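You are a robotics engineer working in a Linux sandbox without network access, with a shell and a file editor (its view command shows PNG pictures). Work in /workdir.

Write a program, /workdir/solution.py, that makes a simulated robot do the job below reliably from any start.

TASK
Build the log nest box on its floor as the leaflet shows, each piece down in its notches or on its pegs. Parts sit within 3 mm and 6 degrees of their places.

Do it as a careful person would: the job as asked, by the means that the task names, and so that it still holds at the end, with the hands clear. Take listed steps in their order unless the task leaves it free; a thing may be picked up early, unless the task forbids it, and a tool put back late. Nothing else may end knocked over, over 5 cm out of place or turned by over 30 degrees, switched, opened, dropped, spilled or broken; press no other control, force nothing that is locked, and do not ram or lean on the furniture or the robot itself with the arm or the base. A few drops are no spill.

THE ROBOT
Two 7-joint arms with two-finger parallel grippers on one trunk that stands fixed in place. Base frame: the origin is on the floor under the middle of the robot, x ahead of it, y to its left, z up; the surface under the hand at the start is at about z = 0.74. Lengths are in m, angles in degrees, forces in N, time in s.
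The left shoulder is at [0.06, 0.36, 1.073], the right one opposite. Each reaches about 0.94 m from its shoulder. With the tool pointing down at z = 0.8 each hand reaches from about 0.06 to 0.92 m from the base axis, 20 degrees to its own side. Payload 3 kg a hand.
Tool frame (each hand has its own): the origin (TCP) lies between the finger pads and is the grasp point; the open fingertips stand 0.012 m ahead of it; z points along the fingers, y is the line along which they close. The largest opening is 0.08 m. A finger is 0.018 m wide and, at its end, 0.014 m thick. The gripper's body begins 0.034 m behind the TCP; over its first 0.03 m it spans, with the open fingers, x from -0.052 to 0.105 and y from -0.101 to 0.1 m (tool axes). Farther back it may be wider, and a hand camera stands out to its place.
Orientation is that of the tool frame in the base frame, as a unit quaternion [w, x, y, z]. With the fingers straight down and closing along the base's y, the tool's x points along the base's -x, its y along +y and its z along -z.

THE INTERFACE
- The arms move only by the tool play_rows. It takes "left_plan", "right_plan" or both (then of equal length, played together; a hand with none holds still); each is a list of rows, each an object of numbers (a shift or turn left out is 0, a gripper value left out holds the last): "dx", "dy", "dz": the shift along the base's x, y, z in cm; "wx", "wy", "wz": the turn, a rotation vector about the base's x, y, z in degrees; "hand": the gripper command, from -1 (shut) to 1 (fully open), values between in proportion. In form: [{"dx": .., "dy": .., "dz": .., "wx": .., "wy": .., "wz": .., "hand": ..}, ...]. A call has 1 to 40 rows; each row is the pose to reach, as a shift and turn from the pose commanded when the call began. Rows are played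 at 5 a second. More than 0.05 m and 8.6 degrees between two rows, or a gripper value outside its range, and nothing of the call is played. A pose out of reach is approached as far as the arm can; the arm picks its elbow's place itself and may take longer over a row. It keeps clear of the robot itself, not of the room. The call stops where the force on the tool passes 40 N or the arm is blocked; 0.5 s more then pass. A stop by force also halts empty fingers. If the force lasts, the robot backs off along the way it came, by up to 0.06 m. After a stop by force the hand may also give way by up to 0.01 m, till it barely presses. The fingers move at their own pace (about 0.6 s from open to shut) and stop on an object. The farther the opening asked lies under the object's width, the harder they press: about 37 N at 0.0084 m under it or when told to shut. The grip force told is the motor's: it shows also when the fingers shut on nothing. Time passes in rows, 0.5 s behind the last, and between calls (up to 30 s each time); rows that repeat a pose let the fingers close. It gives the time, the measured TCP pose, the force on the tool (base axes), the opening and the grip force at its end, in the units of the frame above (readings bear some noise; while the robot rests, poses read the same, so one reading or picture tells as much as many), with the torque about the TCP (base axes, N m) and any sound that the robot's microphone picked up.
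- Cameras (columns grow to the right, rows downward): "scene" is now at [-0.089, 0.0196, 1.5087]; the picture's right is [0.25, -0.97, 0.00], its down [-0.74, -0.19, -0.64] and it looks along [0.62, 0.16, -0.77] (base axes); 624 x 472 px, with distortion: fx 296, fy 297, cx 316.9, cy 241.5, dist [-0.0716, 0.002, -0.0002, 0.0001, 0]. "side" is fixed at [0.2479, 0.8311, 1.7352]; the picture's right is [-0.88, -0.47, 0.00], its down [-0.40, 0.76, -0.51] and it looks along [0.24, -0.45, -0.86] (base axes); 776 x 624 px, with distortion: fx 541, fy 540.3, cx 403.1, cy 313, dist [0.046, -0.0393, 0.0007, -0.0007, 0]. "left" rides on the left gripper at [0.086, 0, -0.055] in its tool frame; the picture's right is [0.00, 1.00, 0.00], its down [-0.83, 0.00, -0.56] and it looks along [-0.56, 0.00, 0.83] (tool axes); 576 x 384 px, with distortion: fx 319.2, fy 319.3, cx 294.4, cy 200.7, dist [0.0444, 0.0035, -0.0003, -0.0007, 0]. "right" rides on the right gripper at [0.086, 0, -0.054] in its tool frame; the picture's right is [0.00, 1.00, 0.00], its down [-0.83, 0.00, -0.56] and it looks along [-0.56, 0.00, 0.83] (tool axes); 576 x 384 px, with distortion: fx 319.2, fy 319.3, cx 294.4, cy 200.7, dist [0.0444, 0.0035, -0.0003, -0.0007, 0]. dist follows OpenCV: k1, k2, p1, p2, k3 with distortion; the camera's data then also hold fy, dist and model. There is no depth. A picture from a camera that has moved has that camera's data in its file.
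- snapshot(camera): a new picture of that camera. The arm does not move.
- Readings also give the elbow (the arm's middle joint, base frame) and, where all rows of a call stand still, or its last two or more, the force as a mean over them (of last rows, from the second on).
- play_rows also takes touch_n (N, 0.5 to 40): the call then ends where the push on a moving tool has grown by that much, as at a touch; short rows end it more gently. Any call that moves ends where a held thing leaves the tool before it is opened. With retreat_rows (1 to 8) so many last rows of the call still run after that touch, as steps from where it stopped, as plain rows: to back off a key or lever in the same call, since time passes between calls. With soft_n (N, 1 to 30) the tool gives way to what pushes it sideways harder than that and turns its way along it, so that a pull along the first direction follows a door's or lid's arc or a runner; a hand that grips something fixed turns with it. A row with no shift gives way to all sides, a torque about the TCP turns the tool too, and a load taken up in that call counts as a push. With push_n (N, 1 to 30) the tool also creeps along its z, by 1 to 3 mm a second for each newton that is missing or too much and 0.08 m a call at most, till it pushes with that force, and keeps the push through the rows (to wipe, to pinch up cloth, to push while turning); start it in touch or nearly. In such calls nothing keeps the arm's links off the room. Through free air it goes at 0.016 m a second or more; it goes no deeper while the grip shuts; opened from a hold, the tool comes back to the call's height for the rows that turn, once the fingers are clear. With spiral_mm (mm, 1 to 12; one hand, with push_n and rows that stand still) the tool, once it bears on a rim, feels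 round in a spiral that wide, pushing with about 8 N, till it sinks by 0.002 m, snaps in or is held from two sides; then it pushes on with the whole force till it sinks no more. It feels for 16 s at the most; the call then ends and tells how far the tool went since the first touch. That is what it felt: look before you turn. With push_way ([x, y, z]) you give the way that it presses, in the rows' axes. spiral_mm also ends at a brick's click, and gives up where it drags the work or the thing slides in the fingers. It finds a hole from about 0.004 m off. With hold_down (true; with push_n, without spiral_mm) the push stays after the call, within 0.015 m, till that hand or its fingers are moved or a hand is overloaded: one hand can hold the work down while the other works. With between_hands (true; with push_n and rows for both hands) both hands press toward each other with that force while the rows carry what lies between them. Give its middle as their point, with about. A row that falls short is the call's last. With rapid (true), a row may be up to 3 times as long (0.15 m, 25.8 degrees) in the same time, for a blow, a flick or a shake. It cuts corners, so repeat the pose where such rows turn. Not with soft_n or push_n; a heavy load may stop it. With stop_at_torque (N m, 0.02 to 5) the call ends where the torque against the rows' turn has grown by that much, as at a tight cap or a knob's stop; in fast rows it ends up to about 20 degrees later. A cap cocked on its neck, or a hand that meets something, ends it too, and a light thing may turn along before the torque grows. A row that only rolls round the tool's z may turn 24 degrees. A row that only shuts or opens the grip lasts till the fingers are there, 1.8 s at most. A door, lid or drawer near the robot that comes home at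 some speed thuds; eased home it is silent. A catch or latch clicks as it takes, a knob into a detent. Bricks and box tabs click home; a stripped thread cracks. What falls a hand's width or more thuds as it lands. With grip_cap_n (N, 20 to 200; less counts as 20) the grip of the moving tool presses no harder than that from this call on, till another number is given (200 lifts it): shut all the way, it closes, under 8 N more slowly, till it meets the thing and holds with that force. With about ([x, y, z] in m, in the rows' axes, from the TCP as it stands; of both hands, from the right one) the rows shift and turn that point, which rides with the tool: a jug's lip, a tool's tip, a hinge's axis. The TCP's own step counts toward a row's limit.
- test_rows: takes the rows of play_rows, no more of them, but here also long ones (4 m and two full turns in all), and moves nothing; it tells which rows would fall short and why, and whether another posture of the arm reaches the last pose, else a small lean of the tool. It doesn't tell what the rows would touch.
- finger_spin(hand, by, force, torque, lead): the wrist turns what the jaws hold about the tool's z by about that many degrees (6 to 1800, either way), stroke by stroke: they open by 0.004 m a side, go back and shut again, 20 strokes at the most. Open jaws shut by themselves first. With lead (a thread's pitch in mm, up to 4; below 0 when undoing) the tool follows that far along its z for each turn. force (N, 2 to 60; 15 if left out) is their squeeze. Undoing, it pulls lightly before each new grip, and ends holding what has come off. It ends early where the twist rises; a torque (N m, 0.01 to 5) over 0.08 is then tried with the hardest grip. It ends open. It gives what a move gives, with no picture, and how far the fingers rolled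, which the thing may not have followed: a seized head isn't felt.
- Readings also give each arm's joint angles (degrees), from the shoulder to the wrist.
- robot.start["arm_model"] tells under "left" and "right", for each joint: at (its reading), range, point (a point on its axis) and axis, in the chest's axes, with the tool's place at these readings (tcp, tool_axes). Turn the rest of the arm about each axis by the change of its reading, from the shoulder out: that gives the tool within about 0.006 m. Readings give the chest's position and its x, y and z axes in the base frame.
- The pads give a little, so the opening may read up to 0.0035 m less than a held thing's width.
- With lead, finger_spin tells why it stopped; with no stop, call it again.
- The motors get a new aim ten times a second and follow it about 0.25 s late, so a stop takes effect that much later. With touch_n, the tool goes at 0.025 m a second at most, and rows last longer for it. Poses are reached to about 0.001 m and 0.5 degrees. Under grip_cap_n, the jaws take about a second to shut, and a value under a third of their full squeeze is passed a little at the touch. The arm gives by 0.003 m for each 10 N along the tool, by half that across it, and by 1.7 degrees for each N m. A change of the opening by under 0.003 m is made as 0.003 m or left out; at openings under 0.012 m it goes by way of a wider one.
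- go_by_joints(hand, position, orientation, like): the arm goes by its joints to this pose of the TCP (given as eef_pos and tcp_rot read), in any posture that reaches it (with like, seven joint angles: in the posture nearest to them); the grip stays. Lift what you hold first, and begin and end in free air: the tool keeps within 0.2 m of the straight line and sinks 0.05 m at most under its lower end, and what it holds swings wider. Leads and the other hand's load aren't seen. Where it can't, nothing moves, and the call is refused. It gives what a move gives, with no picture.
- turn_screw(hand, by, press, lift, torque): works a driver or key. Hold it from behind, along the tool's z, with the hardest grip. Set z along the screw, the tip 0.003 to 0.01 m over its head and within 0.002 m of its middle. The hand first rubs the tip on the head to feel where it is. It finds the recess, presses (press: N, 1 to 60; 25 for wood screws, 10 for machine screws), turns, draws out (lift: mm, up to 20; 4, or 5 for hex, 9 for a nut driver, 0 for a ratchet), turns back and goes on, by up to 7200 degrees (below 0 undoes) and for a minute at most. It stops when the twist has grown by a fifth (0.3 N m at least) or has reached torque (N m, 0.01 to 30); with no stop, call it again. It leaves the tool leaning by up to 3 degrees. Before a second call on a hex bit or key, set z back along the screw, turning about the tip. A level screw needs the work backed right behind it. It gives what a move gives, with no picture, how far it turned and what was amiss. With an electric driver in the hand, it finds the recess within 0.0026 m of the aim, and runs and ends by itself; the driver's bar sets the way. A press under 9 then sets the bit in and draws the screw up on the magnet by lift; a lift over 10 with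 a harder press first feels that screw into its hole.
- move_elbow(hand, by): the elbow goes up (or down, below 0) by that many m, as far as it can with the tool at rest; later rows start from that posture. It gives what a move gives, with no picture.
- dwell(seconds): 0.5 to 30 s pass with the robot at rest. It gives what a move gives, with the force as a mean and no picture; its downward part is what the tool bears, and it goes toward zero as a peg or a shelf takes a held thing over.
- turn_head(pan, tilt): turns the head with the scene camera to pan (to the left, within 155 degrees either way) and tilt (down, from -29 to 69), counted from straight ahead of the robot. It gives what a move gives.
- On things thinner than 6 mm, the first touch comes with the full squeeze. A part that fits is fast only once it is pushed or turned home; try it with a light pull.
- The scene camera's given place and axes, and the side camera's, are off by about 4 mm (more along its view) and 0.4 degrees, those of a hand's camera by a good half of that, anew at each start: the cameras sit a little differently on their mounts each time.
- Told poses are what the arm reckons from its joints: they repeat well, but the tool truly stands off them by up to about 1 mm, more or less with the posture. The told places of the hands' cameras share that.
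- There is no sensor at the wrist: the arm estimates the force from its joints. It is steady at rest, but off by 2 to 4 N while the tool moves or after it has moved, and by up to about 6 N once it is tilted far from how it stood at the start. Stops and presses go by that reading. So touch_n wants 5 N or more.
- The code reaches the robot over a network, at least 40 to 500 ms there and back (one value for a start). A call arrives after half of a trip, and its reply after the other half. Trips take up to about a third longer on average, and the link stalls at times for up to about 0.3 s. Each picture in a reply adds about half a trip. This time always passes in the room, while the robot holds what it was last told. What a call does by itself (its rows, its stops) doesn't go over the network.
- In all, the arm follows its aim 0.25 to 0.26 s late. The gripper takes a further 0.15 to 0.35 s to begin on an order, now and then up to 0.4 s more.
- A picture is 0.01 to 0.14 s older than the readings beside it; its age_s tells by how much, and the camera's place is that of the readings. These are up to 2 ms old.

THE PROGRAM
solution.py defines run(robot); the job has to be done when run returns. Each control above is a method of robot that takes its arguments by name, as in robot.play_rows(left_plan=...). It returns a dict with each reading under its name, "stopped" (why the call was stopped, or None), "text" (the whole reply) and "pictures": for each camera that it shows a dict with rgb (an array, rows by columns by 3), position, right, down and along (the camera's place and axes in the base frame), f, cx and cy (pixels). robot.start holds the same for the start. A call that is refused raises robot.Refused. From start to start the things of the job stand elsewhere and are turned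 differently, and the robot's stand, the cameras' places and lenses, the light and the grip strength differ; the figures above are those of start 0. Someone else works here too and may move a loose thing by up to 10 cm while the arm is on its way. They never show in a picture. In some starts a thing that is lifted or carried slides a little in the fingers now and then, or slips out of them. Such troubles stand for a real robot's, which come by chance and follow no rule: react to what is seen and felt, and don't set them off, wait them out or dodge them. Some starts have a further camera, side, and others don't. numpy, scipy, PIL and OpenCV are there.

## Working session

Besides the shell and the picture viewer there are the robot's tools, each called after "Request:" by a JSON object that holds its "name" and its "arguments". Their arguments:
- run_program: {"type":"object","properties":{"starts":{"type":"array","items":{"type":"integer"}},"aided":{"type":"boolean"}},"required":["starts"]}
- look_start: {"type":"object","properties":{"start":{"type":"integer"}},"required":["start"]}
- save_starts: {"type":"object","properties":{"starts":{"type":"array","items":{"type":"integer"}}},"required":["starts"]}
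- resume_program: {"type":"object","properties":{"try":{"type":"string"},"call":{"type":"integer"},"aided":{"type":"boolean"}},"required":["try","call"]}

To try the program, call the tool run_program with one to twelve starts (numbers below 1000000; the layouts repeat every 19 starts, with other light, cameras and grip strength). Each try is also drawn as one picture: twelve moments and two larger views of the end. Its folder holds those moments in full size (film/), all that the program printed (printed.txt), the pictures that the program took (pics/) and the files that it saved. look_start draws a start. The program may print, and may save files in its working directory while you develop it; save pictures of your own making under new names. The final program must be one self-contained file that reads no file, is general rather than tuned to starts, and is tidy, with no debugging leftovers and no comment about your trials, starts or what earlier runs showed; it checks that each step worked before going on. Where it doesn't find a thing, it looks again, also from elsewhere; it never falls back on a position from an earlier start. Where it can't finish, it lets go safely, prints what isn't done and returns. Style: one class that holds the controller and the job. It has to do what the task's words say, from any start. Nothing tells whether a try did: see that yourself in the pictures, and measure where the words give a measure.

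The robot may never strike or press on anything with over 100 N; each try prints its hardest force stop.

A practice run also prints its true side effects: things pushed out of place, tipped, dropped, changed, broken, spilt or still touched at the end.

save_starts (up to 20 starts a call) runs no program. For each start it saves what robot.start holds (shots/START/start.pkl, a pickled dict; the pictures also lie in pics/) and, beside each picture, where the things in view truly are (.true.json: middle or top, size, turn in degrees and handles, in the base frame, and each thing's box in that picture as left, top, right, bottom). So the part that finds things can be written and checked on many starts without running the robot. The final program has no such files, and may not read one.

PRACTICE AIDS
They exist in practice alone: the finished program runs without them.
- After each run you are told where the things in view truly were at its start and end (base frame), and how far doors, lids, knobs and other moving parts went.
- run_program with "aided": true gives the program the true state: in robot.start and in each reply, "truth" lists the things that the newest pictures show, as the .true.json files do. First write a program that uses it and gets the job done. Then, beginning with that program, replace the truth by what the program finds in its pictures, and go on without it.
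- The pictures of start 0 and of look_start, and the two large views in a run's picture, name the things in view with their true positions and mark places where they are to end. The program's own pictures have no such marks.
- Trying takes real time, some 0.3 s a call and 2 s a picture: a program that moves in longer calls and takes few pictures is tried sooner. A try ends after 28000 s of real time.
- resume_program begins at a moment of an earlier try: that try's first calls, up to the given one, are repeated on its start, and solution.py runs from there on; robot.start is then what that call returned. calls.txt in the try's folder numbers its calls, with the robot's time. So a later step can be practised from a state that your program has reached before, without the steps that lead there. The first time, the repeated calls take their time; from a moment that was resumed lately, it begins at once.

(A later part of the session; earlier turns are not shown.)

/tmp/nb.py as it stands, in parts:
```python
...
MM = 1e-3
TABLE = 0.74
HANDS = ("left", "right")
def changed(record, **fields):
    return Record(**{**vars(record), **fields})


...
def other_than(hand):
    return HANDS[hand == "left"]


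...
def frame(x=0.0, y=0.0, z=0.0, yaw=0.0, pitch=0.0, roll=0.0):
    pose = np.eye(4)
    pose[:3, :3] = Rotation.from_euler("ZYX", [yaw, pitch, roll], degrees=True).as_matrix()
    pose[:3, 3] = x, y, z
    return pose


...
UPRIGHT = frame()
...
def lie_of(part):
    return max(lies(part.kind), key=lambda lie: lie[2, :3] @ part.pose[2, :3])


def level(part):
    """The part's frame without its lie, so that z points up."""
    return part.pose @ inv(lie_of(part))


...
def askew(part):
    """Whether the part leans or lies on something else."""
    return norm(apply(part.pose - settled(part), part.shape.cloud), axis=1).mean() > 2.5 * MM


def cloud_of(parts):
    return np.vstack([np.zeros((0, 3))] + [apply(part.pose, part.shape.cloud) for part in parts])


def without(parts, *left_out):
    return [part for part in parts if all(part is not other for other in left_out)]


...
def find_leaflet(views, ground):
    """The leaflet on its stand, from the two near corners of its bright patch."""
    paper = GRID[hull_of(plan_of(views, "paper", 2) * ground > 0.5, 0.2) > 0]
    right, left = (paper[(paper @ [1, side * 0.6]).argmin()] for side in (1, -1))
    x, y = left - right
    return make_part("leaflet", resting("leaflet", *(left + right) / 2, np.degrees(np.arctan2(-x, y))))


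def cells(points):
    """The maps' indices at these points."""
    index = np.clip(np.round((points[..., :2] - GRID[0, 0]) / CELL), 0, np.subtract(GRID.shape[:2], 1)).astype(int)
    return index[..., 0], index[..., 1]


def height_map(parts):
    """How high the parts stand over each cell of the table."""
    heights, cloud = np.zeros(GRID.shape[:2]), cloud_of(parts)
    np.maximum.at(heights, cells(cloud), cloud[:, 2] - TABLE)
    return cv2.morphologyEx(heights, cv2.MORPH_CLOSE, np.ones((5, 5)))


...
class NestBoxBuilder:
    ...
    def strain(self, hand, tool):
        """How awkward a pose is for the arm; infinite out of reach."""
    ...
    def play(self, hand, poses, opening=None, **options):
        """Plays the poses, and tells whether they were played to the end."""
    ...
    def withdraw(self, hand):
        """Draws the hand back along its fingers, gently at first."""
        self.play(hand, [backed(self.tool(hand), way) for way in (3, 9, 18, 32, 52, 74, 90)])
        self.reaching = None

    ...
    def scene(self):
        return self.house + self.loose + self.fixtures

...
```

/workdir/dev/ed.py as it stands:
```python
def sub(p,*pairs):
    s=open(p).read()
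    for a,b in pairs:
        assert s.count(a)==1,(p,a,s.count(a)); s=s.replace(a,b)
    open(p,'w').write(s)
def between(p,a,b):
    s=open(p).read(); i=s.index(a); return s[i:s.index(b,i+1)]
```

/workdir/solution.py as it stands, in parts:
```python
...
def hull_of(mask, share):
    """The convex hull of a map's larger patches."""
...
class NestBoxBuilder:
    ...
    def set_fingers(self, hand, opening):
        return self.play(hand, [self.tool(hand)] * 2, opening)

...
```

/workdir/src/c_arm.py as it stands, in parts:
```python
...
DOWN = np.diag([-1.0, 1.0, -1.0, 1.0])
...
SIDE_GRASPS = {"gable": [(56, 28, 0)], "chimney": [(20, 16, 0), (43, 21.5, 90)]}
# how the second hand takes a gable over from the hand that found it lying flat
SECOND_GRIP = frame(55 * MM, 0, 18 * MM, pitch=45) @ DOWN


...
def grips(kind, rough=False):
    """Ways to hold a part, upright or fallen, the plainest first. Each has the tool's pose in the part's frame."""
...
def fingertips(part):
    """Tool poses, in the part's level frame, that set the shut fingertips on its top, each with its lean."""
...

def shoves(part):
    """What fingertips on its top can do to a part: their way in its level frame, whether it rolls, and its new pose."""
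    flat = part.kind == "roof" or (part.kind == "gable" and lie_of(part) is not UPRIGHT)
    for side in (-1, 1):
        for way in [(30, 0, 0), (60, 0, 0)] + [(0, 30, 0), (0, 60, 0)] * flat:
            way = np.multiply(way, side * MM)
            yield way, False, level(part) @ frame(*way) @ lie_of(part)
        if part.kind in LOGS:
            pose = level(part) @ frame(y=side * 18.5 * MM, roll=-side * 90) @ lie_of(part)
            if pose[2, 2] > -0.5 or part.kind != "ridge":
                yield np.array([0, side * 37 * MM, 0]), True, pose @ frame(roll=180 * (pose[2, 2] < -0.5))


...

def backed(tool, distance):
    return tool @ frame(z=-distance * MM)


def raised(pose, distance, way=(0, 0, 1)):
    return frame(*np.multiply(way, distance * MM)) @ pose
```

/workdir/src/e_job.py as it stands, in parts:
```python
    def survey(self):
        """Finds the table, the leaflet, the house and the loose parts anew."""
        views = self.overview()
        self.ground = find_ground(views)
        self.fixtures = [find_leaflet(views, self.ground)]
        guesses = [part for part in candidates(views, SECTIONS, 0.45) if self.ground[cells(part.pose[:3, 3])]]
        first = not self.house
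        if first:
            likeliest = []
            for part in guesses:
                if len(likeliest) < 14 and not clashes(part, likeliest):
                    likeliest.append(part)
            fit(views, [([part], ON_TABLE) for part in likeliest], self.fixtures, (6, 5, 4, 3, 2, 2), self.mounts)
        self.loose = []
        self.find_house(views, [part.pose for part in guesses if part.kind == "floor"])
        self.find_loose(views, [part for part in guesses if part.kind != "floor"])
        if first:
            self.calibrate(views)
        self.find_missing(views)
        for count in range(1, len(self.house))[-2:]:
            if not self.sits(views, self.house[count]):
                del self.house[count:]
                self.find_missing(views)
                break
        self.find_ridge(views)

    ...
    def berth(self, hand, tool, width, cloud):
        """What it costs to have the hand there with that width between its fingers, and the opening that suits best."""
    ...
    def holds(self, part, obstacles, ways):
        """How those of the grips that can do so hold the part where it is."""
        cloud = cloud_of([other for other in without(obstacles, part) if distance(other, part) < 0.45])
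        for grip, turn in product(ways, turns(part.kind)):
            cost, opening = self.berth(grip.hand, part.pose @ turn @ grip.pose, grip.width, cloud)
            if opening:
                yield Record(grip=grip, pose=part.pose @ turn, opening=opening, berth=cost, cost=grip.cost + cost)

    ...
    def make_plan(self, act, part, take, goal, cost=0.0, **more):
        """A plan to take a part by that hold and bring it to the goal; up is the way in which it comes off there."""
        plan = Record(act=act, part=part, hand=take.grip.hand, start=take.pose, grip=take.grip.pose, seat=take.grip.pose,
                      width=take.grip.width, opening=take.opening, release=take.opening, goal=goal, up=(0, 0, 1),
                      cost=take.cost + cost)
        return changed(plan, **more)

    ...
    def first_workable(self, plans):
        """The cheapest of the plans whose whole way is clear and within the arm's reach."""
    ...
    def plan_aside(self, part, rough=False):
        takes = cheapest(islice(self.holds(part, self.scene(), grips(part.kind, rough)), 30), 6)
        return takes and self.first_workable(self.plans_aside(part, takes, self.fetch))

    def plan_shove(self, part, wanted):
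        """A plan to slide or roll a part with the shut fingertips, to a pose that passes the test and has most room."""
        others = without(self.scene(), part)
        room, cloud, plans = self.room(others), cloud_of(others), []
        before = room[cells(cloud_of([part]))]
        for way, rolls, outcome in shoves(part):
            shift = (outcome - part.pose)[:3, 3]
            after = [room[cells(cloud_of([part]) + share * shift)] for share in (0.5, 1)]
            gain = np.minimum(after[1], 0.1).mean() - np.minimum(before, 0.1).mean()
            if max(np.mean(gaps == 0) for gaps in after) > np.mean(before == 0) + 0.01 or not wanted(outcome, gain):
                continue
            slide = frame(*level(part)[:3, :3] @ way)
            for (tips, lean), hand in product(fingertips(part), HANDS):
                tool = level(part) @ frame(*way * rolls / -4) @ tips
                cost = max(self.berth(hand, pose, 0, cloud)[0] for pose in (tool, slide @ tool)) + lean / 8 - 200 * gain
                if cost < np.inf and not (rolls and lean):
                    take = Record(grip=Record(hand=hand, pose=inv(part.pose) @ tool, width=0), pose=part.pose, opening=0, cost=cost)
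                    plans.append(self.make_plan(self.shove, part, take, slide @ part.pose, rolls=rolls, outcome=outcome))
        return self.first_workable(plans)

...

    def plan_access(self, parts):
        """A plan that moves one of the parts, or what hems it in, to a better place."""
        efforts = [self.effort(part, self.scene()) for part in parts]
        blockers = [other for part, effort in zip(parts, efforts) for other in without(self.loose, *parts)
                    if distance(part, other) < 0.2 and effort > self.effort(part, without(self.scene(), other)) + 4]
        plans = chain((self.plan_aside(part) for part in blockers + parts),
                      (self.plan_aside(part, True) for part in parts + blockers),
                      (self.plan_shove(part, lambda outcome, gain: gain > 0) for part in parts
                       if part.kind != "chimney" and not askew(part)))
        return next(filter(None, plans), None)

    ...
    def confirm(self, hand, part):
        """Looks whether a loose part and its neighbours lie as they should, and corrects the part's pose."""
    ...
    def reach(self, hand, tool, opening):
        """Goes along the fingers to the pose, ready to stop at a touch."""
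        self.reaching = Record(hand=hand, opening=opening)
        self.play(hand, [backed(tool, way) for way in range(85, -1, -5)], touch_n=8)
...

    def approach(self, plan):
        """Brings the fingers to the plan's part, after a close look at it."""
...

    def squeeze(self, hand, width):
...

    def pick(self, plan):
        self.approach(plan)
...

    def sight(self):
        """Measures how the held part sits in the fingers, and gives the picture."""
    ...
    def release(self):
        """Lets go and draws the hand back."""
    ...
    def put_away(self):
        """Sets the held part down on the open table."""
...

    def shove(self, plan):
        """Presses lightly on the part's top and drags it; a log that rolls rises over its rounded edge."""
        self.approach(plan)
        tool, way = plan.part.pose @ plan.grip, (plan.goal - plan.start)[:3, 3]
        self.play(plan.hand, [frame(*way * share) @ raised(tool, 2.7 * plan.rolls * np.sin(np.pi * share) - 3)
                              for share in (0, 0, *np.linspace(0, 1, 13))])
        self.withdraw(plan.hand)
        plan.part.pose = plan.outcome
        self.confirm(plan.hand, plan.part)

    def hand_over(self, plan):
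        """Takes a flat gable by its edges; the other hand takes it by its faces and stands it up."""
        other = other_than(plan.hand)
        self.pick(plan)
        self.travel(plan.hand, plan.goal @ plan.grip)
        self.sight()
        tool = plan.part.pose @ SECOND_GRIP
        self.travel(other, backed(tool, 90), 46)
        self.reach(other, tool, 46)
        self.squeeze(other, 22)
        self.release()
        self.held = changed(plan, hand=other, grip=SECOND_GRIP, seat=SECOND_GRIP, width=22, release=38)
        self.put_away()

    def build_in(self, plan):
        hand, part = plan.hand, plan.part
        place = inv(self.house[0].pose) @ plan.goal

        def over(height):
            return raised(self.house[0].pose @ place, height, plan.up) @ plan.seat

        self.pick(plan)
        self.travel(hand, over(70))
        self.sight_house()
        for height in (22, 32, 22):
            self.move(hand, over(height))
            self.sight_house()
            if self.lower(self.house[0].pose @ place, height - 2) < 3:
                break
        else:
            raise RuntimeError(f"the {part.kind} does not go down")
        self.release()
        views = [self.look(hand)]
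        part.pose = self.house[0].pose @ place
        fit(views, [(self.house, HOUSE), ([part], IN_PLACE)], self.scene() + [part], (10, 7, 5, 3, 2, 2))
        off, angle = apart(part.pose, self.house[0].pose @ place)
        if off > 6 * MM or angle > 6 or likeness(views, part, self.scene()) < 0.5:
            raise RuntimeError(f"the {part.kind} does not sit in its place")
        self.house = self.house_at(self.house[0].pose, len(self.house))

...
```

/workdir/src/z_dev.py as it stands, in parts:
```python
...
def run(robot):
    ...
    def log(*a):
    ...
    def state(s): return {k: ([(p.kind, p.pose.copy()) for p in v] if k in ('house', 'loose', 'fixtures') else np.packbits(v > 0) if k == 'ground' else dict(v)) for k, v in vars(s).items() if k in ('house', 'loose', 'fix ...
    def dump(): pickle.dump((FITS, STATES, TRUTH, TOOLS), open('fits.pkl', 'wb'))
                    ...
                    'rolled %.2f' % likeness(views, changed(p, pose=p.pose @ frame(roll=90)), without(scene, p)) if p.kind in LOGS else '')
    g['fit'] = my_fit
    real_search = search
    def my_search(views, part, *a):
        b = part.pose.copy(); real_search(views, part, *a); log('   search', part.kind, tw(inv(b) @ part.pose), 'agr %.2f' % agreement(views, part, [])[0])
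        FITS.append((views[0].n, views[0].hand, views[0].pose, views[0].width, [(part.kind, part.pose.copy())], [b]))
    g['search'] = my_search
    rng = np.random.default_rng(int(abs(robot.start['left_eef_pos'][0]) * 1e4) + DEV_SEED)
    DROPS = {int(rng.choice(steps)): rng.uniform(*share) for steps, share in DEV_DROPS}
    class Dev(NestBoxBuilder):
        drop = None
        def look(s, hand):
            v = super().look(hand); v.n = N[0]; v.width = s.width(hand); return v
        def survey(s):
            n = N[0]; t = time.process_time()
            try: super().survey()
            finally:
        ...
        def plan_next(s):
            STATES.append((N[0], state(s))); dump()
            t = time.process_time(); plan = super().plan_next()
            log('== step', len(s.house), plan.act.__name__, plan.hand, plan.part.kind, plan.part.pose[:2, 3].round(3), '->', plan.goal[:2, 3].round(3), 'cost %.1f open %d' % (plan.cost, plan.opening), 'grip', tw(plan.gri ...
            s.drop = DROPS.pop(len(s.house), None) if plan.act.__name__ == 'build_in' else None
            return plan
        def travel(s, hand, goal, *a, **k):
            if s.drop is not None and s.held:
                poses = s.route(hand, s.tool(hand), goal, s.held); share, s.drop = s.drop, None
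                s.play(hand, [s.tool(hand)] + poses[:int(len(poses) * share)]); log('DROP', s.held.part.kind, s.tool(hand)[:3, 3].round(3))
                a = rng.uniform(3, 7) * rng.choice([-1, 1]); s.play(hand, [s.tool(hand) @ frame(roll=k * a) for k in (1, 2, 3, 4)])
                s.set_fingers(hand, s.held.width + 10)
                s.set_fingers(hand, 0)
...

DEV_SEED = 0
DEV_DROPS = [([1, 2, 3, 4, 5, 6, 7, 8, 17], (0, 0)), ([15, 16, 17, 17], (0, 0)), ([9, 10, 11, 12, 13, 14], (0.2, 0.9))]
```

```bash
cd /workdir; ls runs | tail -20; cat dev/ev.sh; cat dev/ed.py; cat dev/t4.py; cat dev/t13.py; sed -n 1,30p runs/016_start34/log.txt | cut -c1-200
```

```text
010_start8
011_start11
011_start13
011_start14
011_start7
012_start0
012_start3
013_start0
014_start26
014_start30
014_start32
014_start33
015_start28
015_start29
015_start37
015_start51
016_start28
016_start31
016_start34
016_start35
for d in "$@"; do echo "#### $d"; grep -E "PRINT|survey|fallen|STOP|TEST|DROP|low elbow|fetch|shove|hand_over|Traceback|Error" $d/log.txt | grep -v "changed by as much" | sed 's/the commanded pose is now the measured one//; s/(the readings are from after the stop)//; s/  */ /g; s/survey from [0-9]* \(house [0-9]*\) {[^}]*}/survey \1/' | cut -c1-200; done
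def sub(p,*pairs):
    s=open(p).read()
    for a,b in pairs:
        assert s.count(a)==1,(p,a,s.count(a)); s=s.replace(a,b)
    open(p,'w').write(s)
def between(p,a,b):
    s=open(p).read(); i=s.index(a); return s[i:s.index(b,i+1)]
# offline: identification on saved overviews, then the planner with a fake robot
from kit import *
class Fake:
    def __init__(s,st): s.start=pickle.load(open(f'shots/{st}/start.pkl','rb'))
    def test_rows(s,**k): return {}
def fakepark(job):
    def park(h):
        T=job.lookout(h,*LOOKOUTS[0]); job.readings[h+'_eef_pos']=T[:3,3]; job.readings[h+'_tcp_rot']=np.roll(Rotation.from_matrix(T[:3,:3]).as_quat(),1)
    job.park=park; park('left'); park('right')
def surveyed(s):
    f=f'/tmp/sw{s}.pkl'; job=NestBoxBuilder(Fake(s))
    if not os.path.exists(f):
        d=[d for d in (f'runs/{r}_start{s}' for r in('007','010','011','009','014','015')) if len(glob.glob(d+'/pics/*.png'))>16][0]
        views=[loadview(f) for f in sorted(glob.glob(d+'/pics/*.png')) if '000_' not in f][:14]
        for v in views: v.colours=colours(v)
        job.overview=lambda:views; job.close_views=lambda *a:[]; t=time.time()
        job.survey()
        pickle.dump(([(p.kind,p.pose) for p in job.scene()],job.ground),open(f,'wb'))
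        print('likeness',np.sort([p.likeness for p in job.loose])[:4].round(2),'%.0fs'%(time.time()-t))
    P,job.ground=pickle.load(open(f,'rb')); P=[make_part(*p) for p in P]; job.house,job.loose,job.fixtures=P[:1],P[1:-1],P[-1:]
    fakepark(job)
    return job
def simulate(job,limit=40,stop=None):
    out=[]
    while len(job.house)<=len(STEPS) and len(out)<limit:
        try: plan=job.plan_next()
        except RuntimeError as e: out.append('FAIL %s'%e); break
        p=plan.part; e=Rotation.from_matrix((plan.grip@DOWN)[:3,:3]).as_euler('XYZ',degrees=True); a=plan.act.__name__
        out.append('%s%s %s c%.1f o%d%s'%('' if a=='build_in' else a.upper()+'(%.2f,%.2f) '%tuple(plan.goal[:2,3]),plan.hand[0],p.kind[:5],plan.cost,plan.opening,' r%dp%d'%(round(e[0]),round(e[1])) if abs(e).max()>1 else ''))
        if a=='build_in':
            job.loose=without(job.loose,p); job.house=job.house_at(job.house[0].pose,len(job.house))
            if stop and stop(job): break
        elif a=='shove': p.pose=plan.outcome; out[-1]+=' roll'*plan.rolls
        elif a=='hand_over':
            o=other_than(plan.hand); T=plan.goal@SECOND_GRIP; job.readings[o+'_eef_pos']=T[:3,3]; job.readings[o+'_tcp_rot']=np.roll(Rotation.from_matrix(T[:3,:3]).as_quat(),1)
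            job.loose=without(job.loose,p); job.held=changed(plan,hand=o,grip=SECOND_GRIP,seat=SECOND_GRIP,width=22)
            def set_down(q): p.pose=q.goal; job.loose.append(p); job.held=None; out.append('put %.2f %.2f c%.1f'%(*q.goal[:2,3],q.cost)); job.park(o)
            job.set_down=set_down
            try: job.put_away()
            except RuntimeError as e: out.append('FAIL %s'%e); break
            del job.set_down
        else: p.pose=plan.goal
    return out
if __name__=='__main__':
  for s in map(int,sys.argv[1:]):
    job=surveyed(s); print('==',s,dict(Counter(p.kind for p in job.loose))); t0=time.time()
    print('; '.join(simulate(job)),'| t %.0f'%(time.time()-t0),flush=True)
def restored(d,n,layout=0):
    F,S,TR,TO=pickle.load(open(d+'/fits.pkl','rb')); st=[s for k,s in S if k<=n][-1]
    job=NestBoxBuilder(Fake(layout)); job.mounts=st['mounts']
    job.house,job.loose,job.fixtures=([make_part(*p) for p in st[k]] for k in('house','loose','fixtures'))
    job.ground=np.unpackbits(st['ground'])[:GRID[...,0].size].reshape(GRID.shape[:2]).astype(np.float32); fakepark(job)
    return job
# offline: the planner on fallen parts
from t4 import *
rng=np.random.default_rng(int(sys.argv[1]))
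def place(job,part,lie,near):
    others=without(job.scene(),part); room=job.room(others)
    for k in range(5000):
        c=job.house[0].pose[:2,3]+rng.normal(size=2)*near
        pose=resting(part.kind,*c,rng.uniform(0,360),lie)
        if room[cells(apply(pose,part.shape.cloud))].min()>0.002: part.pose=pose; return
for s in map(int,sys.argv[2:]):
  for kind,step in eval(os.environ.get('K',"(('long log',4),('short log',10),('gable',14),('ridge',16),('chimney',19),('roof',17))")):
    job=surveyed(s)
    for k,_ in STEPS[:step]:
        job.loose.remove(min((p for p in job.loose if p.kind==k),key=lambda p:distance(p,job.house[0]))) if 0 else None
        p=min((p for p in job.loose if p.kind==k),key=lambda p:distance(p,job.house[0])); job.loose=without(job.loose,p)
    job.house=job.house_at(job.house[0].pose,step)
    part=[p for p in job.loose if p.kind==kind][0]; L=lies(kind); lie=L[rng.integers(1,len(L))] if len(L)>1 else L[0]
    place(job,part,lie,0.12); t0=time.time()
    d=cloud_of([part]); gap=job.room(without(job.scene(),part))[cells(d)].min()
    print(s,kind,part.pose[:2,3].round(2),'gap %.0f'%(gap*1e3),'::','; '.join(simulate(job,8,lambda j:True)),'| t %.0f'%(time.time()-t0),flush=True)
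[30 42s] mounts [ 1.   0.4  2.5 -0.  -0.2 -0.2] [-0.6  2.   4.3  0.2 -0.   0.1]
[39 92s] mounts [ 0.9  0.5  2.4 -0.  -0.2 -0.2] [-1.   1.8  4.2  0.1 -0.   0.1]
[39 92s] survey from 0 house 0 {'roof': 2, 'gable': 2, 'chimney': 1, 'short log': 6, 'ridge': 1, 'long log': 8} [0.73 0.74 0.75 0.76] 77s
[40 92s] == step 1 build_in left long log [0.483 0.367] -> [0.522 0.188] cost 7.2 open 38 grip [-18.    0.    4.5   0.    0.    0. ] 7s
[42 124s]    fit long log [-0.4  0.2  0.3 -0.  -0.   0. ] like 0.86 agr 0.89 amt 262 rolled 0.60
[46 134s] DROP long log [0.484 0.349 0.845]
[49 139s] PRINT Step 1: the long log left the fingers.
[78 177s] survey from 49 house 0 {'gable': 2, 'roof': 2, 'chimney': 1, 'short log': 6, 'ridge': 1, 'long log': 8} [0.72 0.75 0.76 0.76] 68s
[78 177s]    fallen long log [459.7 366.  750.9  69.5  68.9  68.9] lying 0.76
[80 210s] == step 1 shove left long log [0.46  0.366] -> [0.497 0.366] cost -1.7 open 0 grip [-82.   23.   -9.3 -69.3 -69.3 -69.3] 1s
[82 213s]    fit long log [-0.   0.2 -0.4 -0.  -0.  -0. ] like 0.82 agr 0.88 amt 209 rolled 0.51
[86 224s]    fit long log [-1.  -5.   0.   0.  -0.  -0.4] like 0.34 agr 0.37 amt 217 rolled 0.30
[86 224s] PRINT Step 1: the long log does not lie as expected.
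[115 263s] survey from 86 house 0 {'gable': 2, 'roof': 2, 'chimney': 1, 'ridge': 1, 'short log': 6, 'long log': 8} [0.7  0.72 0.75 0.76] 67s
[115 263s]    fallen long log [493.2 364.7 751.   69.1  69.5  69.5] lying 0.78
[117 297s] UNWIND right [-20.5, -20.9, -19.6, 135.6, -6.0, 80.4, 6.1]
[118 297s] == step 1 shove left long log [0.493 0.365] -> [0.456 0.364] cost 1.4 open 0 grip [-20.   23.    9.2 -69.3 -69.3 -69.3] 1s
[120 300s]    fit long log [ 0.3  0.4 -0.3  0.   0.  -0. ] like 0.90 agr 0.92 amt 264 rolled 0.58
[124 311s]    fit long log [-1.1  2.7  0.   0.  -0.  -0.7] like 0.33 agr 0.34 amt 281 rolled 0.35
[124 311s] PRINT Step 1: the long log does not lie as expected.
[153 350s] survey from 124 house 0 {'roof': 2, 'gable': 2, 'chimney': 1, 'short log': 6, 'long log': 8, 'ridge': 1} [0.71 0.73 0.76 0.79] 59s
[153 350s]    fallen long log [468.3 363.7 750.8  68.3  70.8  70.8] lying 0.73
[155 383s] == step 1 shove left long log [0.468 0.364] -> [0.505 0.365] cost -0.8 open 0 grip [ 20.   23.   -9.2 -69.3 -69.3 -69.3] 1s
[157 386s]    fit long log [-0.   0.3 -0.4 -0.   0.2 -0. ] like 0.92 agr 0.94 amt 264 rolled 0.60
[159 391s] STOP left stopped in row 2 (left hand): the force on the tool passed its limit at 40 N (the readings are from after the stop); the commanded pose is now the measured one [0.4584, 0.383, 0.7
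[161 394s]    fit long log [-0.1  2.3 -0.  -0.  -0.   2.5] like 0.11 agr 0.12 amt 266 rolled 0.06
[161 394s] PRINT Step 1: the long log does not lie as expected.
[190 433s] survey from 161 house 0 {'roof': 2, 'gable': 2, 'chimney': 1, 'short log': 6, 'long log': 8, 'ridge': 1} [0.7  0.76 0.76 0.77] 69s
[190 433s]    fallen long log [468.2 363.3 750.9  68.2  71.   71. ] lying 0.77
[192 466s] == step 1 shove left long log [0.468 0.363] -> [0.505 0.365] cost -0.1 open 0 grip [ 82.   23.   -9.2 -69.3 -69.3 -69.3] 1s
```

```bash
cd /workdir; sed -n 90,112p src/b_vision.py; cat dev/kit.py dev/surv.py; cat exp/e12.py | head -60
```

```text
    best = np.clip((peaks * slope * np.exp(-(steps / radius) ** 2)).argmax(1), 1, len(steps) - 2)
    row = np.arange(len(points))
    before, peak, after = (slope[row, best + k] for k in (-1, 0, 1))
    offset = steps[best] + 0.25 * np.clip((before - after) / np.minimum(before - 2 * peak + after, -1e-9), -1, 1)
    contrast = peak / (profile[row, best].mean(1) + 0.08) * peaks.any(1)
    gradient = np.stack([((project(view, points + d) - pixels) * across).sum(1) for d in np.eye(3) * 1e-5], 1) / 1e-5
    return Record(offset=offset, strength=np.clip((contrast - 0.03) / 0.12, 0, 1),
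                  share=np.minimum(length / 4, 1), gradient=gradient)


def leverage(pose, points, gradient):
    """How the edge offsets change when the points move with a twist of that pose."""
    local = gradient @ pose[:3, :3]
    return np.c_[local, np.cross(apply(inv(pose), points), local)]


def fit(views, bodies, scene, radii, mounts=None):
    """Moves bodies till their edges lie on those in the pictures, searching within ever smaller radii (pixels).

    A body is a list of parts that move as one, with the spread of its first part's pose.
    Given the cameras' mounts, it corrects these too.
    """
    spreads = [s for _, s in bodies]
import sys,glob,json,pickle,time,os
import numpy as np, cv2
from PIL import Image
sys.path.insert(0,'/workdir/dev')
from geo import load
G={'__name__':'nb'}
open('/tmp/nb.py','w').write(''.join(open(f).read() for f in sorted(glob.glob('/workdir/src/[a-y]_*.py')))); exec(compile(open('/tmp/nb.py').read(),'/tmp/nb.py','exec'),G)
globals().update({k:v for k,v in G.items() if not k.startswith('__')})
CAMT=np.eye(4); CAMT[:3,:3]=np.array([[0,1,0],[-.829,0,-.559],[-.559,0,.829]]).T; CAMT[:3,3]=[.086,0,-.055]
def loadview(png,width=0.08):
    d=load(png); T=np.eye(4); T[:3]=np.transpose([d[k] for k in('right','down','along','position')])
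    return make_view(d,'left' if 'left' in png else 'right',T@inv(CAMT),width)
COL={'floor':(255,0,255),'long log':(0,255,255),'short log':(0,0,255),'gable':(255,0,0),'ridge':(0,255,0),'roof':(255,255,0),'chimney':(255,255,255),'leaflet':(255,0,255)}
def overlay(view,parts,k=2,scene=None):
    im=cv2.resize(view.rgb,None,fx=k,fy=k,interpolation=cv2.INTER_CUBIC)
    for p in parts:
        i=outline(view,p,scene or parts)
        for u in project(view,apply(p.pose,p.shape.points[i])): cv2.circle(im,tuple(np.round(((u+.5)*k-.5)*8).astype(int)),6,COL[p.kind],-1,cv2.LINE_AA,3)
    return im
def tile(ims,cols,out,scale=1):
    ims=list(ims)
    while len(ims)%cols: ims.append(0*ims[0])
    M=np.vstack([np.hstack(ims[i:i+cols]) for i in range(0,len(ims),cols)])
    Image.fromarray(cv2.resize(M,None,fx=scale,fy=scale,interpolation=cv2.INTER_AREA)).save(out)
def yawof(T): return np.degrees(np.arctan2(T[1,0],T[0,0]))
def desc(p): return '%s %.1f %.1f %.1f y%.1f'%(p.kind,*(p.pose[:3,3]*1e3),yawof(p.pose))
def picmap(d):
    calls=[int(l.split()[0]) for l in open(d+'/calls.txt') if 'snapshot' in l]
    fs=sorted([f for f in glob.glob(d+'/pics/*.png') if '/000_' not in f],key=lambda f:int(os.path.basename(f).split('_')[0]))
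    return dict(zip(calls[::-1],fs[::-1]))
# recorded surveys: views and the state that followed
import sys; sys.path.insert(0,'/workdir/dev')
from kit import *
import re
def surveys(dirs):
    for d in dirs:
        F,S,TR,TO=pickle.load(open(d+'/fits.pkl','rb')); PM=picmap(d)
        for m in re.finditer(r'\[(\d+) \d+s\] survey from (\d+) house (\d+)',open(d+'/log.txt').read()):
            end,a,count=map(int,m.groups()); ns=[n for n in sorted(PM) if a<n<=end]
            st=[s for n,s in S if n>=end]
            if len(ns)<14 or not st: continue
            before=[s for n,s in S if n<=a]
            yield Record(name='%s:%d'%(d.split('start')[-1],a),dir=d,ns=ns,files=[PM[n] for n in ns],state=st[0],before=before[-1] if before else None,count=count,truth=[TR.get(n) for n in ns])
def views_of(s):
    V=[loadview(f) for f in s.files]
    for v in V: v.pose=v.told@s.state['mounts'][v.hand]; v.colours=colours(v)
    return V
def parts_of(st,*keys): return [make_part(*p) for k in keys for p in st[k]]


def run(robot):
    import traceback
    job = NestBoxBuilder(robot)
    LOG = open('log.txt', 'w')
    def log(*a): print(*a, file=LOG, flush=True)
    def joints(h): return np.round(job.readings[h + '_joint angles']).astype(int).tolist(), job.readings[h + '_elbow']
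    real = job.travel
    def travel(h, goal, opening=None):
        real(h, goal, opening); log('travel', h, job.polar(h, goal).round(2), *joints(h))
    job.travel = travel
    def truth(h, at):
        o = robot.snapshot(camera=h); th = o['truth']
        th = th['things'] if isinstance(th, dict) and 'things' in th else th
        if isinstance(th, dict): th = sum((v['things'] if isinstance(v, dict) else v for v in th.values()), [])
        t = min(th, key=lambda t: norm(np.array(t['centre'][:2]) - at[:2])); log('truth', {k: v for k, v in t.items() if k != 'box'})
    try:
        job.survey()
        for h in HANDS:
            job.park(h); T = job.tool(h); log('park', h, *joints(h))
            s = np.sign(job.shoulders[h][1])
            o = robot.go_by_joints(hand=h, position=job.readings[h + '_eef_pos'], orientation=job.readings[h + '_tcp_rot'], like=[0, -21, 0, 136, 0, 80, 0]); job.readings = o
            log('gbj', h, *joints(h), o['time'], apart(T, job.tool(h)), o['text'][:200])
        cloud = cloud_of(job.scene())
        def shove(part, local, way, yaw, press, profile):
            best = None
            for h in HANDS:
                for turn in (0, 180):
                    tool = part.pose @ frame(*np.multiply(local, MM), yaw + turn) @ frame(z=12 * MM) @ DOWN
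                    c = job.strain(h, tool)
                    if gap_to(cloud_of(without(job.scene(), part)), tool, hand_boxes(0, 0)) > 2 and (best is None or c < best[0]): best = (c, h, tool)
            if best is None: log('no way'); return
            _, h, tool = best
            job.park(HANDS[h == 'left']); job.travel(h, raised(tool, 70), 0); truth(h, part.pose[:3, 3])
            f0 = np.array(job.readings[h + '_force'])
            job.play(h, [raised(tool, z) for z in (50, 30, 15, 8, 4, 1, -press, -press)])
            log('pressed', (job.readings[h + '_force'] - f0).round(1), (job.tool(h) - tool)[:3, 3].round(4))
            w = part.pose[:3, :3] @ np.multiply(way, MM)
            job.play(h, [frame(*w * k) @ raised(tool, -press + profile * np.sin(np.pi * k)) for k in np.linspace(0, 1, 13)])
            log('dragged', (job.readings[h + '_force'] - f0).round(1), (job.tool(h) - tool)[:3, 3].round(4), w.round(4), job.readings['stopped'])
            job.withdraw(h); truth(h, part.pose[:3, 3]); job.set_fingers(h, 80); job.look(h)
        def room(part, way):
            moved = make_part(part.kind, part.pose @ frame(*np.multiply(way, MM)))
            return cKDTree(cloud_of(without(job.scene(), part))).query(cloud_of([moved]))[0].min()
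        for kind, local, ways, yaw, press, profile in (("long log", (0, 0, 11), [(0, 37, 0), (0, -37, 0)], 0, 2, 2.7), ("short log", (0, 0, 11), [(0, 37, 0), (0, -37, 0)], 90, 2, 2.7),
                ("short log", (0, 0, 11), [(40, 0, 0), (-40, 0, 0)], 90, 2, 0), ("roof", (0, 0, 19.5), [(0, 40, 0), (0, -40, 0), (40, 0, 0), (-40, 0, 0)], 90, 2, 0)):
            part, way = max(((p, w) for p in job.loose if p.kind == kind and not hasattr(p, 'used') for w in ways), key=lambda pw: room(*pw))
            part.used = 1; log('shove', kind, way, 'room', room(part, way))
            back = -np.array(way) / 37 * 9 * (profile > 0)
            shove(part, np.add(local, back), way, yaw, press, profile)
    except Exception: log(traceback.format_exc())
```

```bash
cd /workdir; cp -r src src_old2; cat > /tmp/e1.py <<'EOF'
import sys; sys.path.insert(0,'dev')
from ed import *
sub('src/c_arm.py',
('''# how the second hand takes a gable over from the hand that found it lying flat
SECOND_GRIP = frame(55 * MM, 0, 18 * MM, pitch=45) @ DOWN
''',''),
(between('src/c_arm.py','def shoves(part)','def backed('),
'''def slides(part):
    """The ways, in its level frame, in which fingertips on its top can drag a part without tipping it over."""
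    flat = part.kind == "roof" or (part.kind == "gable" and lie_of(part) is not UPRIGHT)
    return [axis * length * MM for axis in np.eye(3)[: 1 + flat] for length in (-60, -30, 30, 60)]


def second_grip(part):
    """How the second hand takes a log or a gable over from the hand that found it on its side."""
    return frame(55 * MM, 0, part.shape.low[2] + 17.5 * MM, pitch=45) @ DOWN


def meeting(part, grip):
    """Where a part is handed over: before the chest, with each hand leaning in from its own side."""
    first, second = grip.pose[:3, 2], second_grip(part)[:3, 2]
    left, up = (second - first) * (1 if grip.hand == "left" else -1), -first - second
    pose = np.eye(4)
    pose[:3, :3] = [axis / norm(axis) for axis in (np.cross(left, up), left, up)]
    return frame(0.46, 0, TABLE + 0.32, pitch=-25) @ pose


'''))
sub('src/e_job.py',
(between('src/e_job.py','    def plan_shove(','    def plan_access('),
'''    def plan_shove(self, part):
        """A plan to slide a part with the shut fingertips to where it has more room."""
        others = without(self.scene(), part)
        room, cloud, plans = self.room(others), cloud_of(others), []
        before = room[cells(cloud_of([part]))]
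        for way in slides(part):
            shift = level(part)[:3, :3] @ way
            after = [room[cells(cloud_of([part]) + share * shift)] for share in (0.5, 1)]
            gain = np.minimum(after[1], 0.1).mean() - np.minimum(before, 0.1).mean()
            if gain <= 0 or max(np.mean(gaps == 0) for gaps in after) > np.mean(before == 0) + 0.01:
                continue
            for (tips, lean), hand in product(fingertips(part), HANDS):
                tool = level(part) @ tips
                cost = max(self.berth(hand, pose, 0, cloud)[0] for pose in (tool, frame(*shift) @ tool))
                if cost < np.inf:
                    grip = Record(hand=hand, pose=inv(part.pose) @ tool, width=0)
                    take = Record(grip=grip, pose=part.pose, opening=0, cost=cost + lean / 8 - 200 * gain)
                    plans.append(self.make_plan(self.shove, part, take, frame(*shift) @ part.pose))
        return self.first_workable(plans)

    def plan_righting(self, part):
        """A plan that takes a fallen part a step towards standing upright on the table."""
        if askew(part):
            return self.plan_aside(part) or self.plan_aside(part, True)
        plans = []
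        ways = [grip for grip in grips(part.kind, True) if grip.pose[0, 2] > -0.01 and grip.pose[0, 3] < 6 * MM]
        for take in self.holds(part, self.scene(), ways):
            goal, hand = meeting(part, take.grip), take.grip.hand
            cost = self.strain(hand, goal @ take.grip.pose) + self.strain(other_than(hand), goal @ second_grip(part))
            plans.append(self.make_plan(self.hand_over, part, take, goal, cost, release=take.grip.width + 20))
        return self.first_workable(plans)

'''),
('''                      (self.plan_shove(part, lambda outcome, gain: gain > 0) for part in parts
                       if part.kind != "chimney" and not askew(part)))''',
'''                      (self.plan_shove(part) for part in parts if part.kind != "chimney" and not askew(part)))'''),
(between('src/e_job.py','    def shove(self','    def build_in('),
'''    def shove(self, plan):
        """Presses lightly on the part's top and drags it."""
        self.approach(plan)
        tool, way = raised(plan.part.pose @ plan.grip, -2), (plan.goal - plan.start)[:3, 3]
        self.play(plan.hand, [frame(*way * share) @ tool for share in (0, 0, *np.linspace(0, 1, 13))])
        self.withdraw(plan.hand)
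        plan.part.pose = plan.goal
        self.confirm(plan.hand, plan.part)

    def hand_over(self, plan):
        """One hand lifts a part that lies on its side; the other takes it over by its flanks and stands it up."""
        other, grip = other_than(plan.hand), second_grip(plan.part)
        self.pick(plan)
        self.travel(plan.hand, plan.goal @ plan.grip)
        self.sight()
        self.travel(other, backed(plan.part.pose @ grip, 90), 46)
        self.reach(other, plan.part.pose @ grip, 46)
        self.squeeze(other, 22)
        self.release()
        self.held = changed(plan, hand=other, grip=grip, seat=grip, width=22, release=38)
        self.put_away()

'''),
('''        self.fixtures = [find_leaflet(views, self.ground)]
''','''        self.fixtures = [find_leaflet(views, self.ground)]
        self.ground[height_map(self.fixtures) > 20 * MM] = 0
'''))
sub('dev/t4.py',("p.pose=plan.outcome; out[-1]+=' roll'*plan.rolls","p.pose=plan.goal"),
("o=other_than(plan.hand); T=","o=other_than(plan.hand); SECOND_GRIP=second_grip(p); out[-1]+=' x%d'%(plan.grip[0,3]*1e3); T="))
EOF
python /tmp/e1.py; K="(('long log',0),('long log',4),('short log',2),('short log',10),('ridge',16))" python dev/t13.py 1 0 3 7 2>&1 | cut -c1-260
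```

```text
0 long log [0.4  0.14] gap 13 :: HAND_OVER(0.46,0.00) r long  c3.8 o38 r-90p0 x-18; put 0.77 0.60 c2.0; l long  c7.5 o32 | t 7
0 long log [0.55 0.05] gap 4 :: HAND_OVER(0.46,0.00) l long  c1.7 o38 r-90p0 x-18; put 0.67 -0.29 c1.3; FETCH(0.79,0.62) l roof c4.2 o30; l long  c6.5 o38 | t 6
0 short log [0.47 0.08] gap 4 :: HAND_OVER(0.46,0.00) l short c4.1 o38 r-90p0 x-14; put 0.67 -0.29 c1.3; r short c6.9 o38 | t 4
0 short log [0.43 0.57] gap 24 :: HAND_OVER(0.46,0.00) l short c1.4 o38 r-90p0 x-3; put 0.46 -0.03 c1.4; l short c8.8 o38 | t 4
0 ridge [ 0.66 -0.1 ] gap 106 :: HAND_OVER(0.46,0.00) l ridge c2.1 o38 r-90p0 x-18; put 0.50 -0.00 c1.2; l ridge c5.4 o38 | t 3
3 long log [0.46 0.27] gap 10 :: FETCH(0.53,0.50) l long  c3.8 o38; FETCH(0.79,0.72) l long  c33.2 o25 r70p22; HAND_OVER(0.46,0.00) l long  c5.0 o38 r-90p-12 x-30; put 0.53 -0.29 c1.2; l long  c7.3 o38 | t 16
3 long log [0.58 0.37] gap 10 :: SHOVE(0.52,0.38) l long  c0.8 o0 r90p0; HAND_OVER(0.46,0.00) l long  c6.1 o32 r90p0 x-40; put 0.53 -0.29 c1.2; l long  c6.5 o38 | t 13
3 short log [0.93 0.43] gap 26 :: l short c6.8 o38 | t 4
3 short log [0.62 0.51] gap 35 :: HAND_OVER(0.46,0.00) l short c2.2 o38 r-90p0 x-3; put 0.53 -0.32 c1.2; FETCH(0.70,0.48) l roof c8.9 o30 r0p-22; l short c7.1 o38 | t 4
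3 ridge [0.51 0.46] gap 15 :: HAND_OVER(0.46,0.00) l ridge c4.0 o38 r90p0 x-18; put 0.58 0.04 c1.9; FETCH(0.70,0.48) l roof c8.9 o30 r0p-22; l ridge c5.5 o38 | t 3
7 long log [0.39 0.48] gap 14 :: HAND_OVER(0.46,0.00) l long  c4.5 o29 r-90p0 x-30; put 0.55 -0.27 c1.1; l long  c7.9 o38 | t 4
7 long log [0.6  0.13] gap 3 :: HAND_OVER(0.46,0.00) l long  c2.0 o32 r-90p0 x-18; put 0.55 -0.27 c1.1; l long  c7.7 o38 | t 5
7 short log [0.29 0.08] gap 8 :: HAND_OVER(0.46,0.00) l short c15.2 o29 r-90p0 x-67; put 0.55 -0.32 c1.2; l short c6.1 o38 | t 6
7 short log [0.53 0.36] gap 32 :: HAND_OVER(0.46,0.00) l short c17.3 o38 r90p-22 x-68; put 0.38 0.02 c1.6; l short c6.5 o38 | t 3
7 ridge [0.4  0.05] gap 12 :: HAND_OVER(0.46,0.00) r ridge c4.0 o38 r90p-12 x-40; put 0.43 0.02 c1.4; r ridge c5.6 o38 | t 3
```

```bash
cd /workdir; cat > /tmp/e2.py <<'EOF'
import sys; sys.path.insert(0,'dev')
from ed import *
sub('src/e_job.py',("        self.ground[height_map(self.fixtures) > 20 * MM] = 0\n","        self.ground *= 1 - hull_of(height_map(self.fixtures) > 20 * MM, 0)\n"))
sub('src/z_dev.py',
("""            STATES.append((N[0], state(s))); dump()
            t = time""","""            STATES.append((N[0], state(s))); dump()
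            if len(s.house) > DEV_STOP: raise KeyError('stop')
            if DEV_TOPPLE:
                for kind in DEV_TOPPLE:
                    plan = next(filter(None, (s.plan_aside(p) for p in s.loose if p.kind == kind and lie_of(p) is UPRIGHT)))
                    s.pick(plan); h = plan.hand; s.travel(h, raised(plan.goal, 90) @ plan.grip); a = rng.choice([-1, 1])
                    s.play(h, [raised(plan.goal, 90 - 3 * k) @ frame(roll=a * 7 * k) @ plan.grip for k in range(9)])
                    s.held = None; s.set_fingers(h, 50); s.play(h, [raised(plan.goal, 66 + 8 * k) @ frame(roll=a * 7 * (8 - k)) @ plan.grip for k in range(9)])
                    plan.part.pose = plan.goal @ frame(roll=90); s.loose.append(plan.part); log('DROP', kind, plan.goal[:2, 3].round(3))
                DEV_TOPPLE.clear(); raise RuntimeError('toppled')
            t = time"""),
("    DROPS = {","    DEV_TOPPLE = list(TOPPLE)\n    DROPS = {"),
(between('src/z_dev.py','DEV_SEED = 0','0.9))]')+'0.9))]',"DEV_SEED = 0\nDEV_STOP = 1\nTOPPLE = ['long log', 'short log', 'ridge']\nDEV_DROPS = []"))
EOF
python /tmp/e2.py; cat src/?_*.py > solution.py; python -c "import ast;ast.parse(open('solution.py').read())"; tail -5 solution.py
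```

```text
DEV_SEED = 0
DEV_STOP = 1
TOPPLE = ['long log', 'short log', 'ridge']
DEV_DROPS = []
```

Request:
{"name": "run_program", "arguments": {"starts": [34,35], "aided": true}}

```text
start 34: the program ran to its end; ended at 432 s after 173 calls; force stops 0; side effects: none; picture: runs/017_start34/film.png
truly, at the start (base frame, m): nest box floor middle [0.506, 0.141, 0.755], turned 162.0 degrees; long notched log middle [0.373, 0.386, 0.751], turned -91.0 degrees; long notched log middle [0.428, 0.386, 0.751], turned -93.0 degrees; short notched log middle [0.381, -0.075, 0.751], turned -85.0 degrees; short notched log middle [0.438, -0.075, 0.751], turned -88.0 degrees; long notched log middle [0.482, 0.366, 0.751], turned -87.0 degrees; long notched log middle [0.542, 0.388, 0.751], turned -91.0 degrees; short notched log middle [0.485, -0.065, 0.751], turned -90.0 degrees; short notched log middle [0.549, -0.077, 0.751], turned -90.0 degrees; long notched log middle [0.589, 0.41, 0.751], turned -90.0 degrees; long notched log middle [0.633, 0.397, 0.751], turned -89.0 degrees; short notched log middle [0.66, -0.32, 0.751], turned 76.0 degrees; short notched log middle [0.624, -0.074, 0.751], turned -112.0 degrees; long notched log middle [0.677, 0.365, 0.751], turned -87.0 degrees; long notched log middle [0.844, 0.346, 0.751], turned -165.0 degrees; holed gable middle [0.458, -0.223, 0.771], turned -108.0 degrees
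truly, at the end (base frame, m): nest box floor middle [0.506, 0.141, 0.755], turned 162.0 degrees; long notched log middle [0.742, 0.552, 0.751], turned 4.0 degrees; long notched log middle [0.428, 0.386, 0.751], turned -93.0 degrees; short notched log middle [0.682, -0.072, 0.751], turned -122.0 degrees; short notched log middle [0.438, -0.075, 0.751], turned -88.0 degrees; long notched log middle [0.482, 0.366, 0.751], turned -87.0 degrees; long notched log middle [0.542, 0.388, 0.751], turned -91.0 degrees; short notched log middle [0.485, -0.065, 0.751], turned -90.0 degrees; short notched log middle [0.549, -0.077, 0.751], turned -90.0 degrees; long notched log middle [0.589, 0.41, 0.751], turned -90.0 degrees; long notched log middle [0.633, 0.397, 0.751], turned -89.0 degrees; short notched log middle [0.716, -0.299, 0.751], turned 0.0 degrees; short notched log middle [0.624, -0.074, 0.751], turned -112.0 degrees; long notched log middle [0.8, 0.434, 0.751], turned -148.0 degrees; long notched log middle [0.753, 0.35, 0.751], turned -151.0 degrees; holed gable middle [0.458, -0.223, 0.771], turned -108.0 degrees
[65] Step 1: the right fingers did not close on their part.
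[119] Step 1: row 1 steps farther than a row can; nothing moved.
    ~~~~~~~~~^^
  File "solution.py", line 1443, in build
    self.carry_out(self.plan_next())
                   ~~~~~~~~~~~~~~^^
  File "solution.py", line 1543, in plan_next
    plan = next(filter(None, (s.plan_aside(p) for p in s.loose if p.kind == kind and lie_of(p) is UPRIGHT)))
StopIteration

built 0 real 1052

start 35: the program ran to its end; ended at 389 s after 150 calls; force stops 1, the hardest at 40 N; side effects: none; picture: runs/017_start35/film.png
truly, at the start (base frame, m): nest box floor middle [0.517, 0.168, 0.755], turned 174.0 degrees; long notched log middle [0.375, 0.504, 0.751], turned -93.0 degrees; long notched log middle [0.424, 0.385, 0.751], turned -89.0 degrees; short notched log middle [0.365, -0.042, 0.751], turned -91.0 degrees; short notched log middle [0.474, -0.055, 0.751], turned 103.0 degrees; long notched log middle [0.469, 0.394, 0.751], turned -93.0 degrees; long notched log middle [0.524, 0.422, 0.751], turned -88.0 degrees; short notched log middle [0.577, -0.36, 0.751], turned 80.0 degrees; short notched log middle [0.545, -0.061, 0.751], turned -88.0 degrees; long notched log middle [0.576, 0.426, 0.751], turned -84.0 degrees; long notched log middle [0.634, 0.401, 0.751], turned -95.0 degrees; short notched log middle [0.591, -0.037, 0.751], turned -92.0 degrees; short notched log middle [0.527, -0.168, 0.751], turned 177.0 degrees; long notched log middle [0.687, 0.39, 0.751], turned -93.0 degrees; long notched log middle [0.751, 0.357, 0.751], turned -85.0 degrees; holed gable middle [0.707, -0.109, 0.771], turned -67.0 degrees
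truly, at the end (base frame, m): nest box floor middle [0.517, 0.168, 0.755], turned 174.0 degrees; long notched log middle [0.452, 0.694, 0.751], turned 60.0 degrees; long notched log middle [0.424, 0.385, 0.751], turned -89.0 degrees; short notched log middle [0.365, -0.042, 0.751], turned -91.0 degrees; short notched log middle [0.474, -0.055, 0.751], turned 103.0 degrees; long notched log middle [0.469, 0.394, 0.751], turned -93.0 degrees; long notched log middle [0.524, 0.422, 0.751], turned -88.0 degrees; short notched log middle [0.58, -0.378, 0.752], turned -58.0 degrees; short notched log middle [0.545, -0.061, 0.751], turned -88.0 degrees; long notched log middle [0.576, 0.426, 0.751], turned -84.0 degrees; long notched log middle [0.634, 0.401, 0.751], turned -95.0 degrees; short notched log middle [0.717, -0.236, 0.751], turned -123.0 degrees; short notched log middle [0.527, -0.168, 0.751], turned 177.0 degrees; long notched log middle [0.767, 0.532, 0.751], turned 147.0 degrees; long notched log middle [0.751, 0.357, 0.751], turned -85.0 degrees; holed gable middle [0.707, -0.109, 0.771], turned -67.0 degrees
[60] Step 1: row 1 steps farther than a row can; nothing moved.
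[99] Step 1: the long log left the fingers.
    ~~~~~~~~~^^
  File "solution.py", line 1443, in build
    self.carry_out(self.plan_next())
                   ~~~~~~~~~~~~~~^^
  File "solution.py", line 1543, in plan_next
    plan = next(filter(None, (s.plan_aside(p) for p in s.loose if p.kind == kind and lie_of(p) is UPRIGHT)))
StopIteration

built 0 real 845
```

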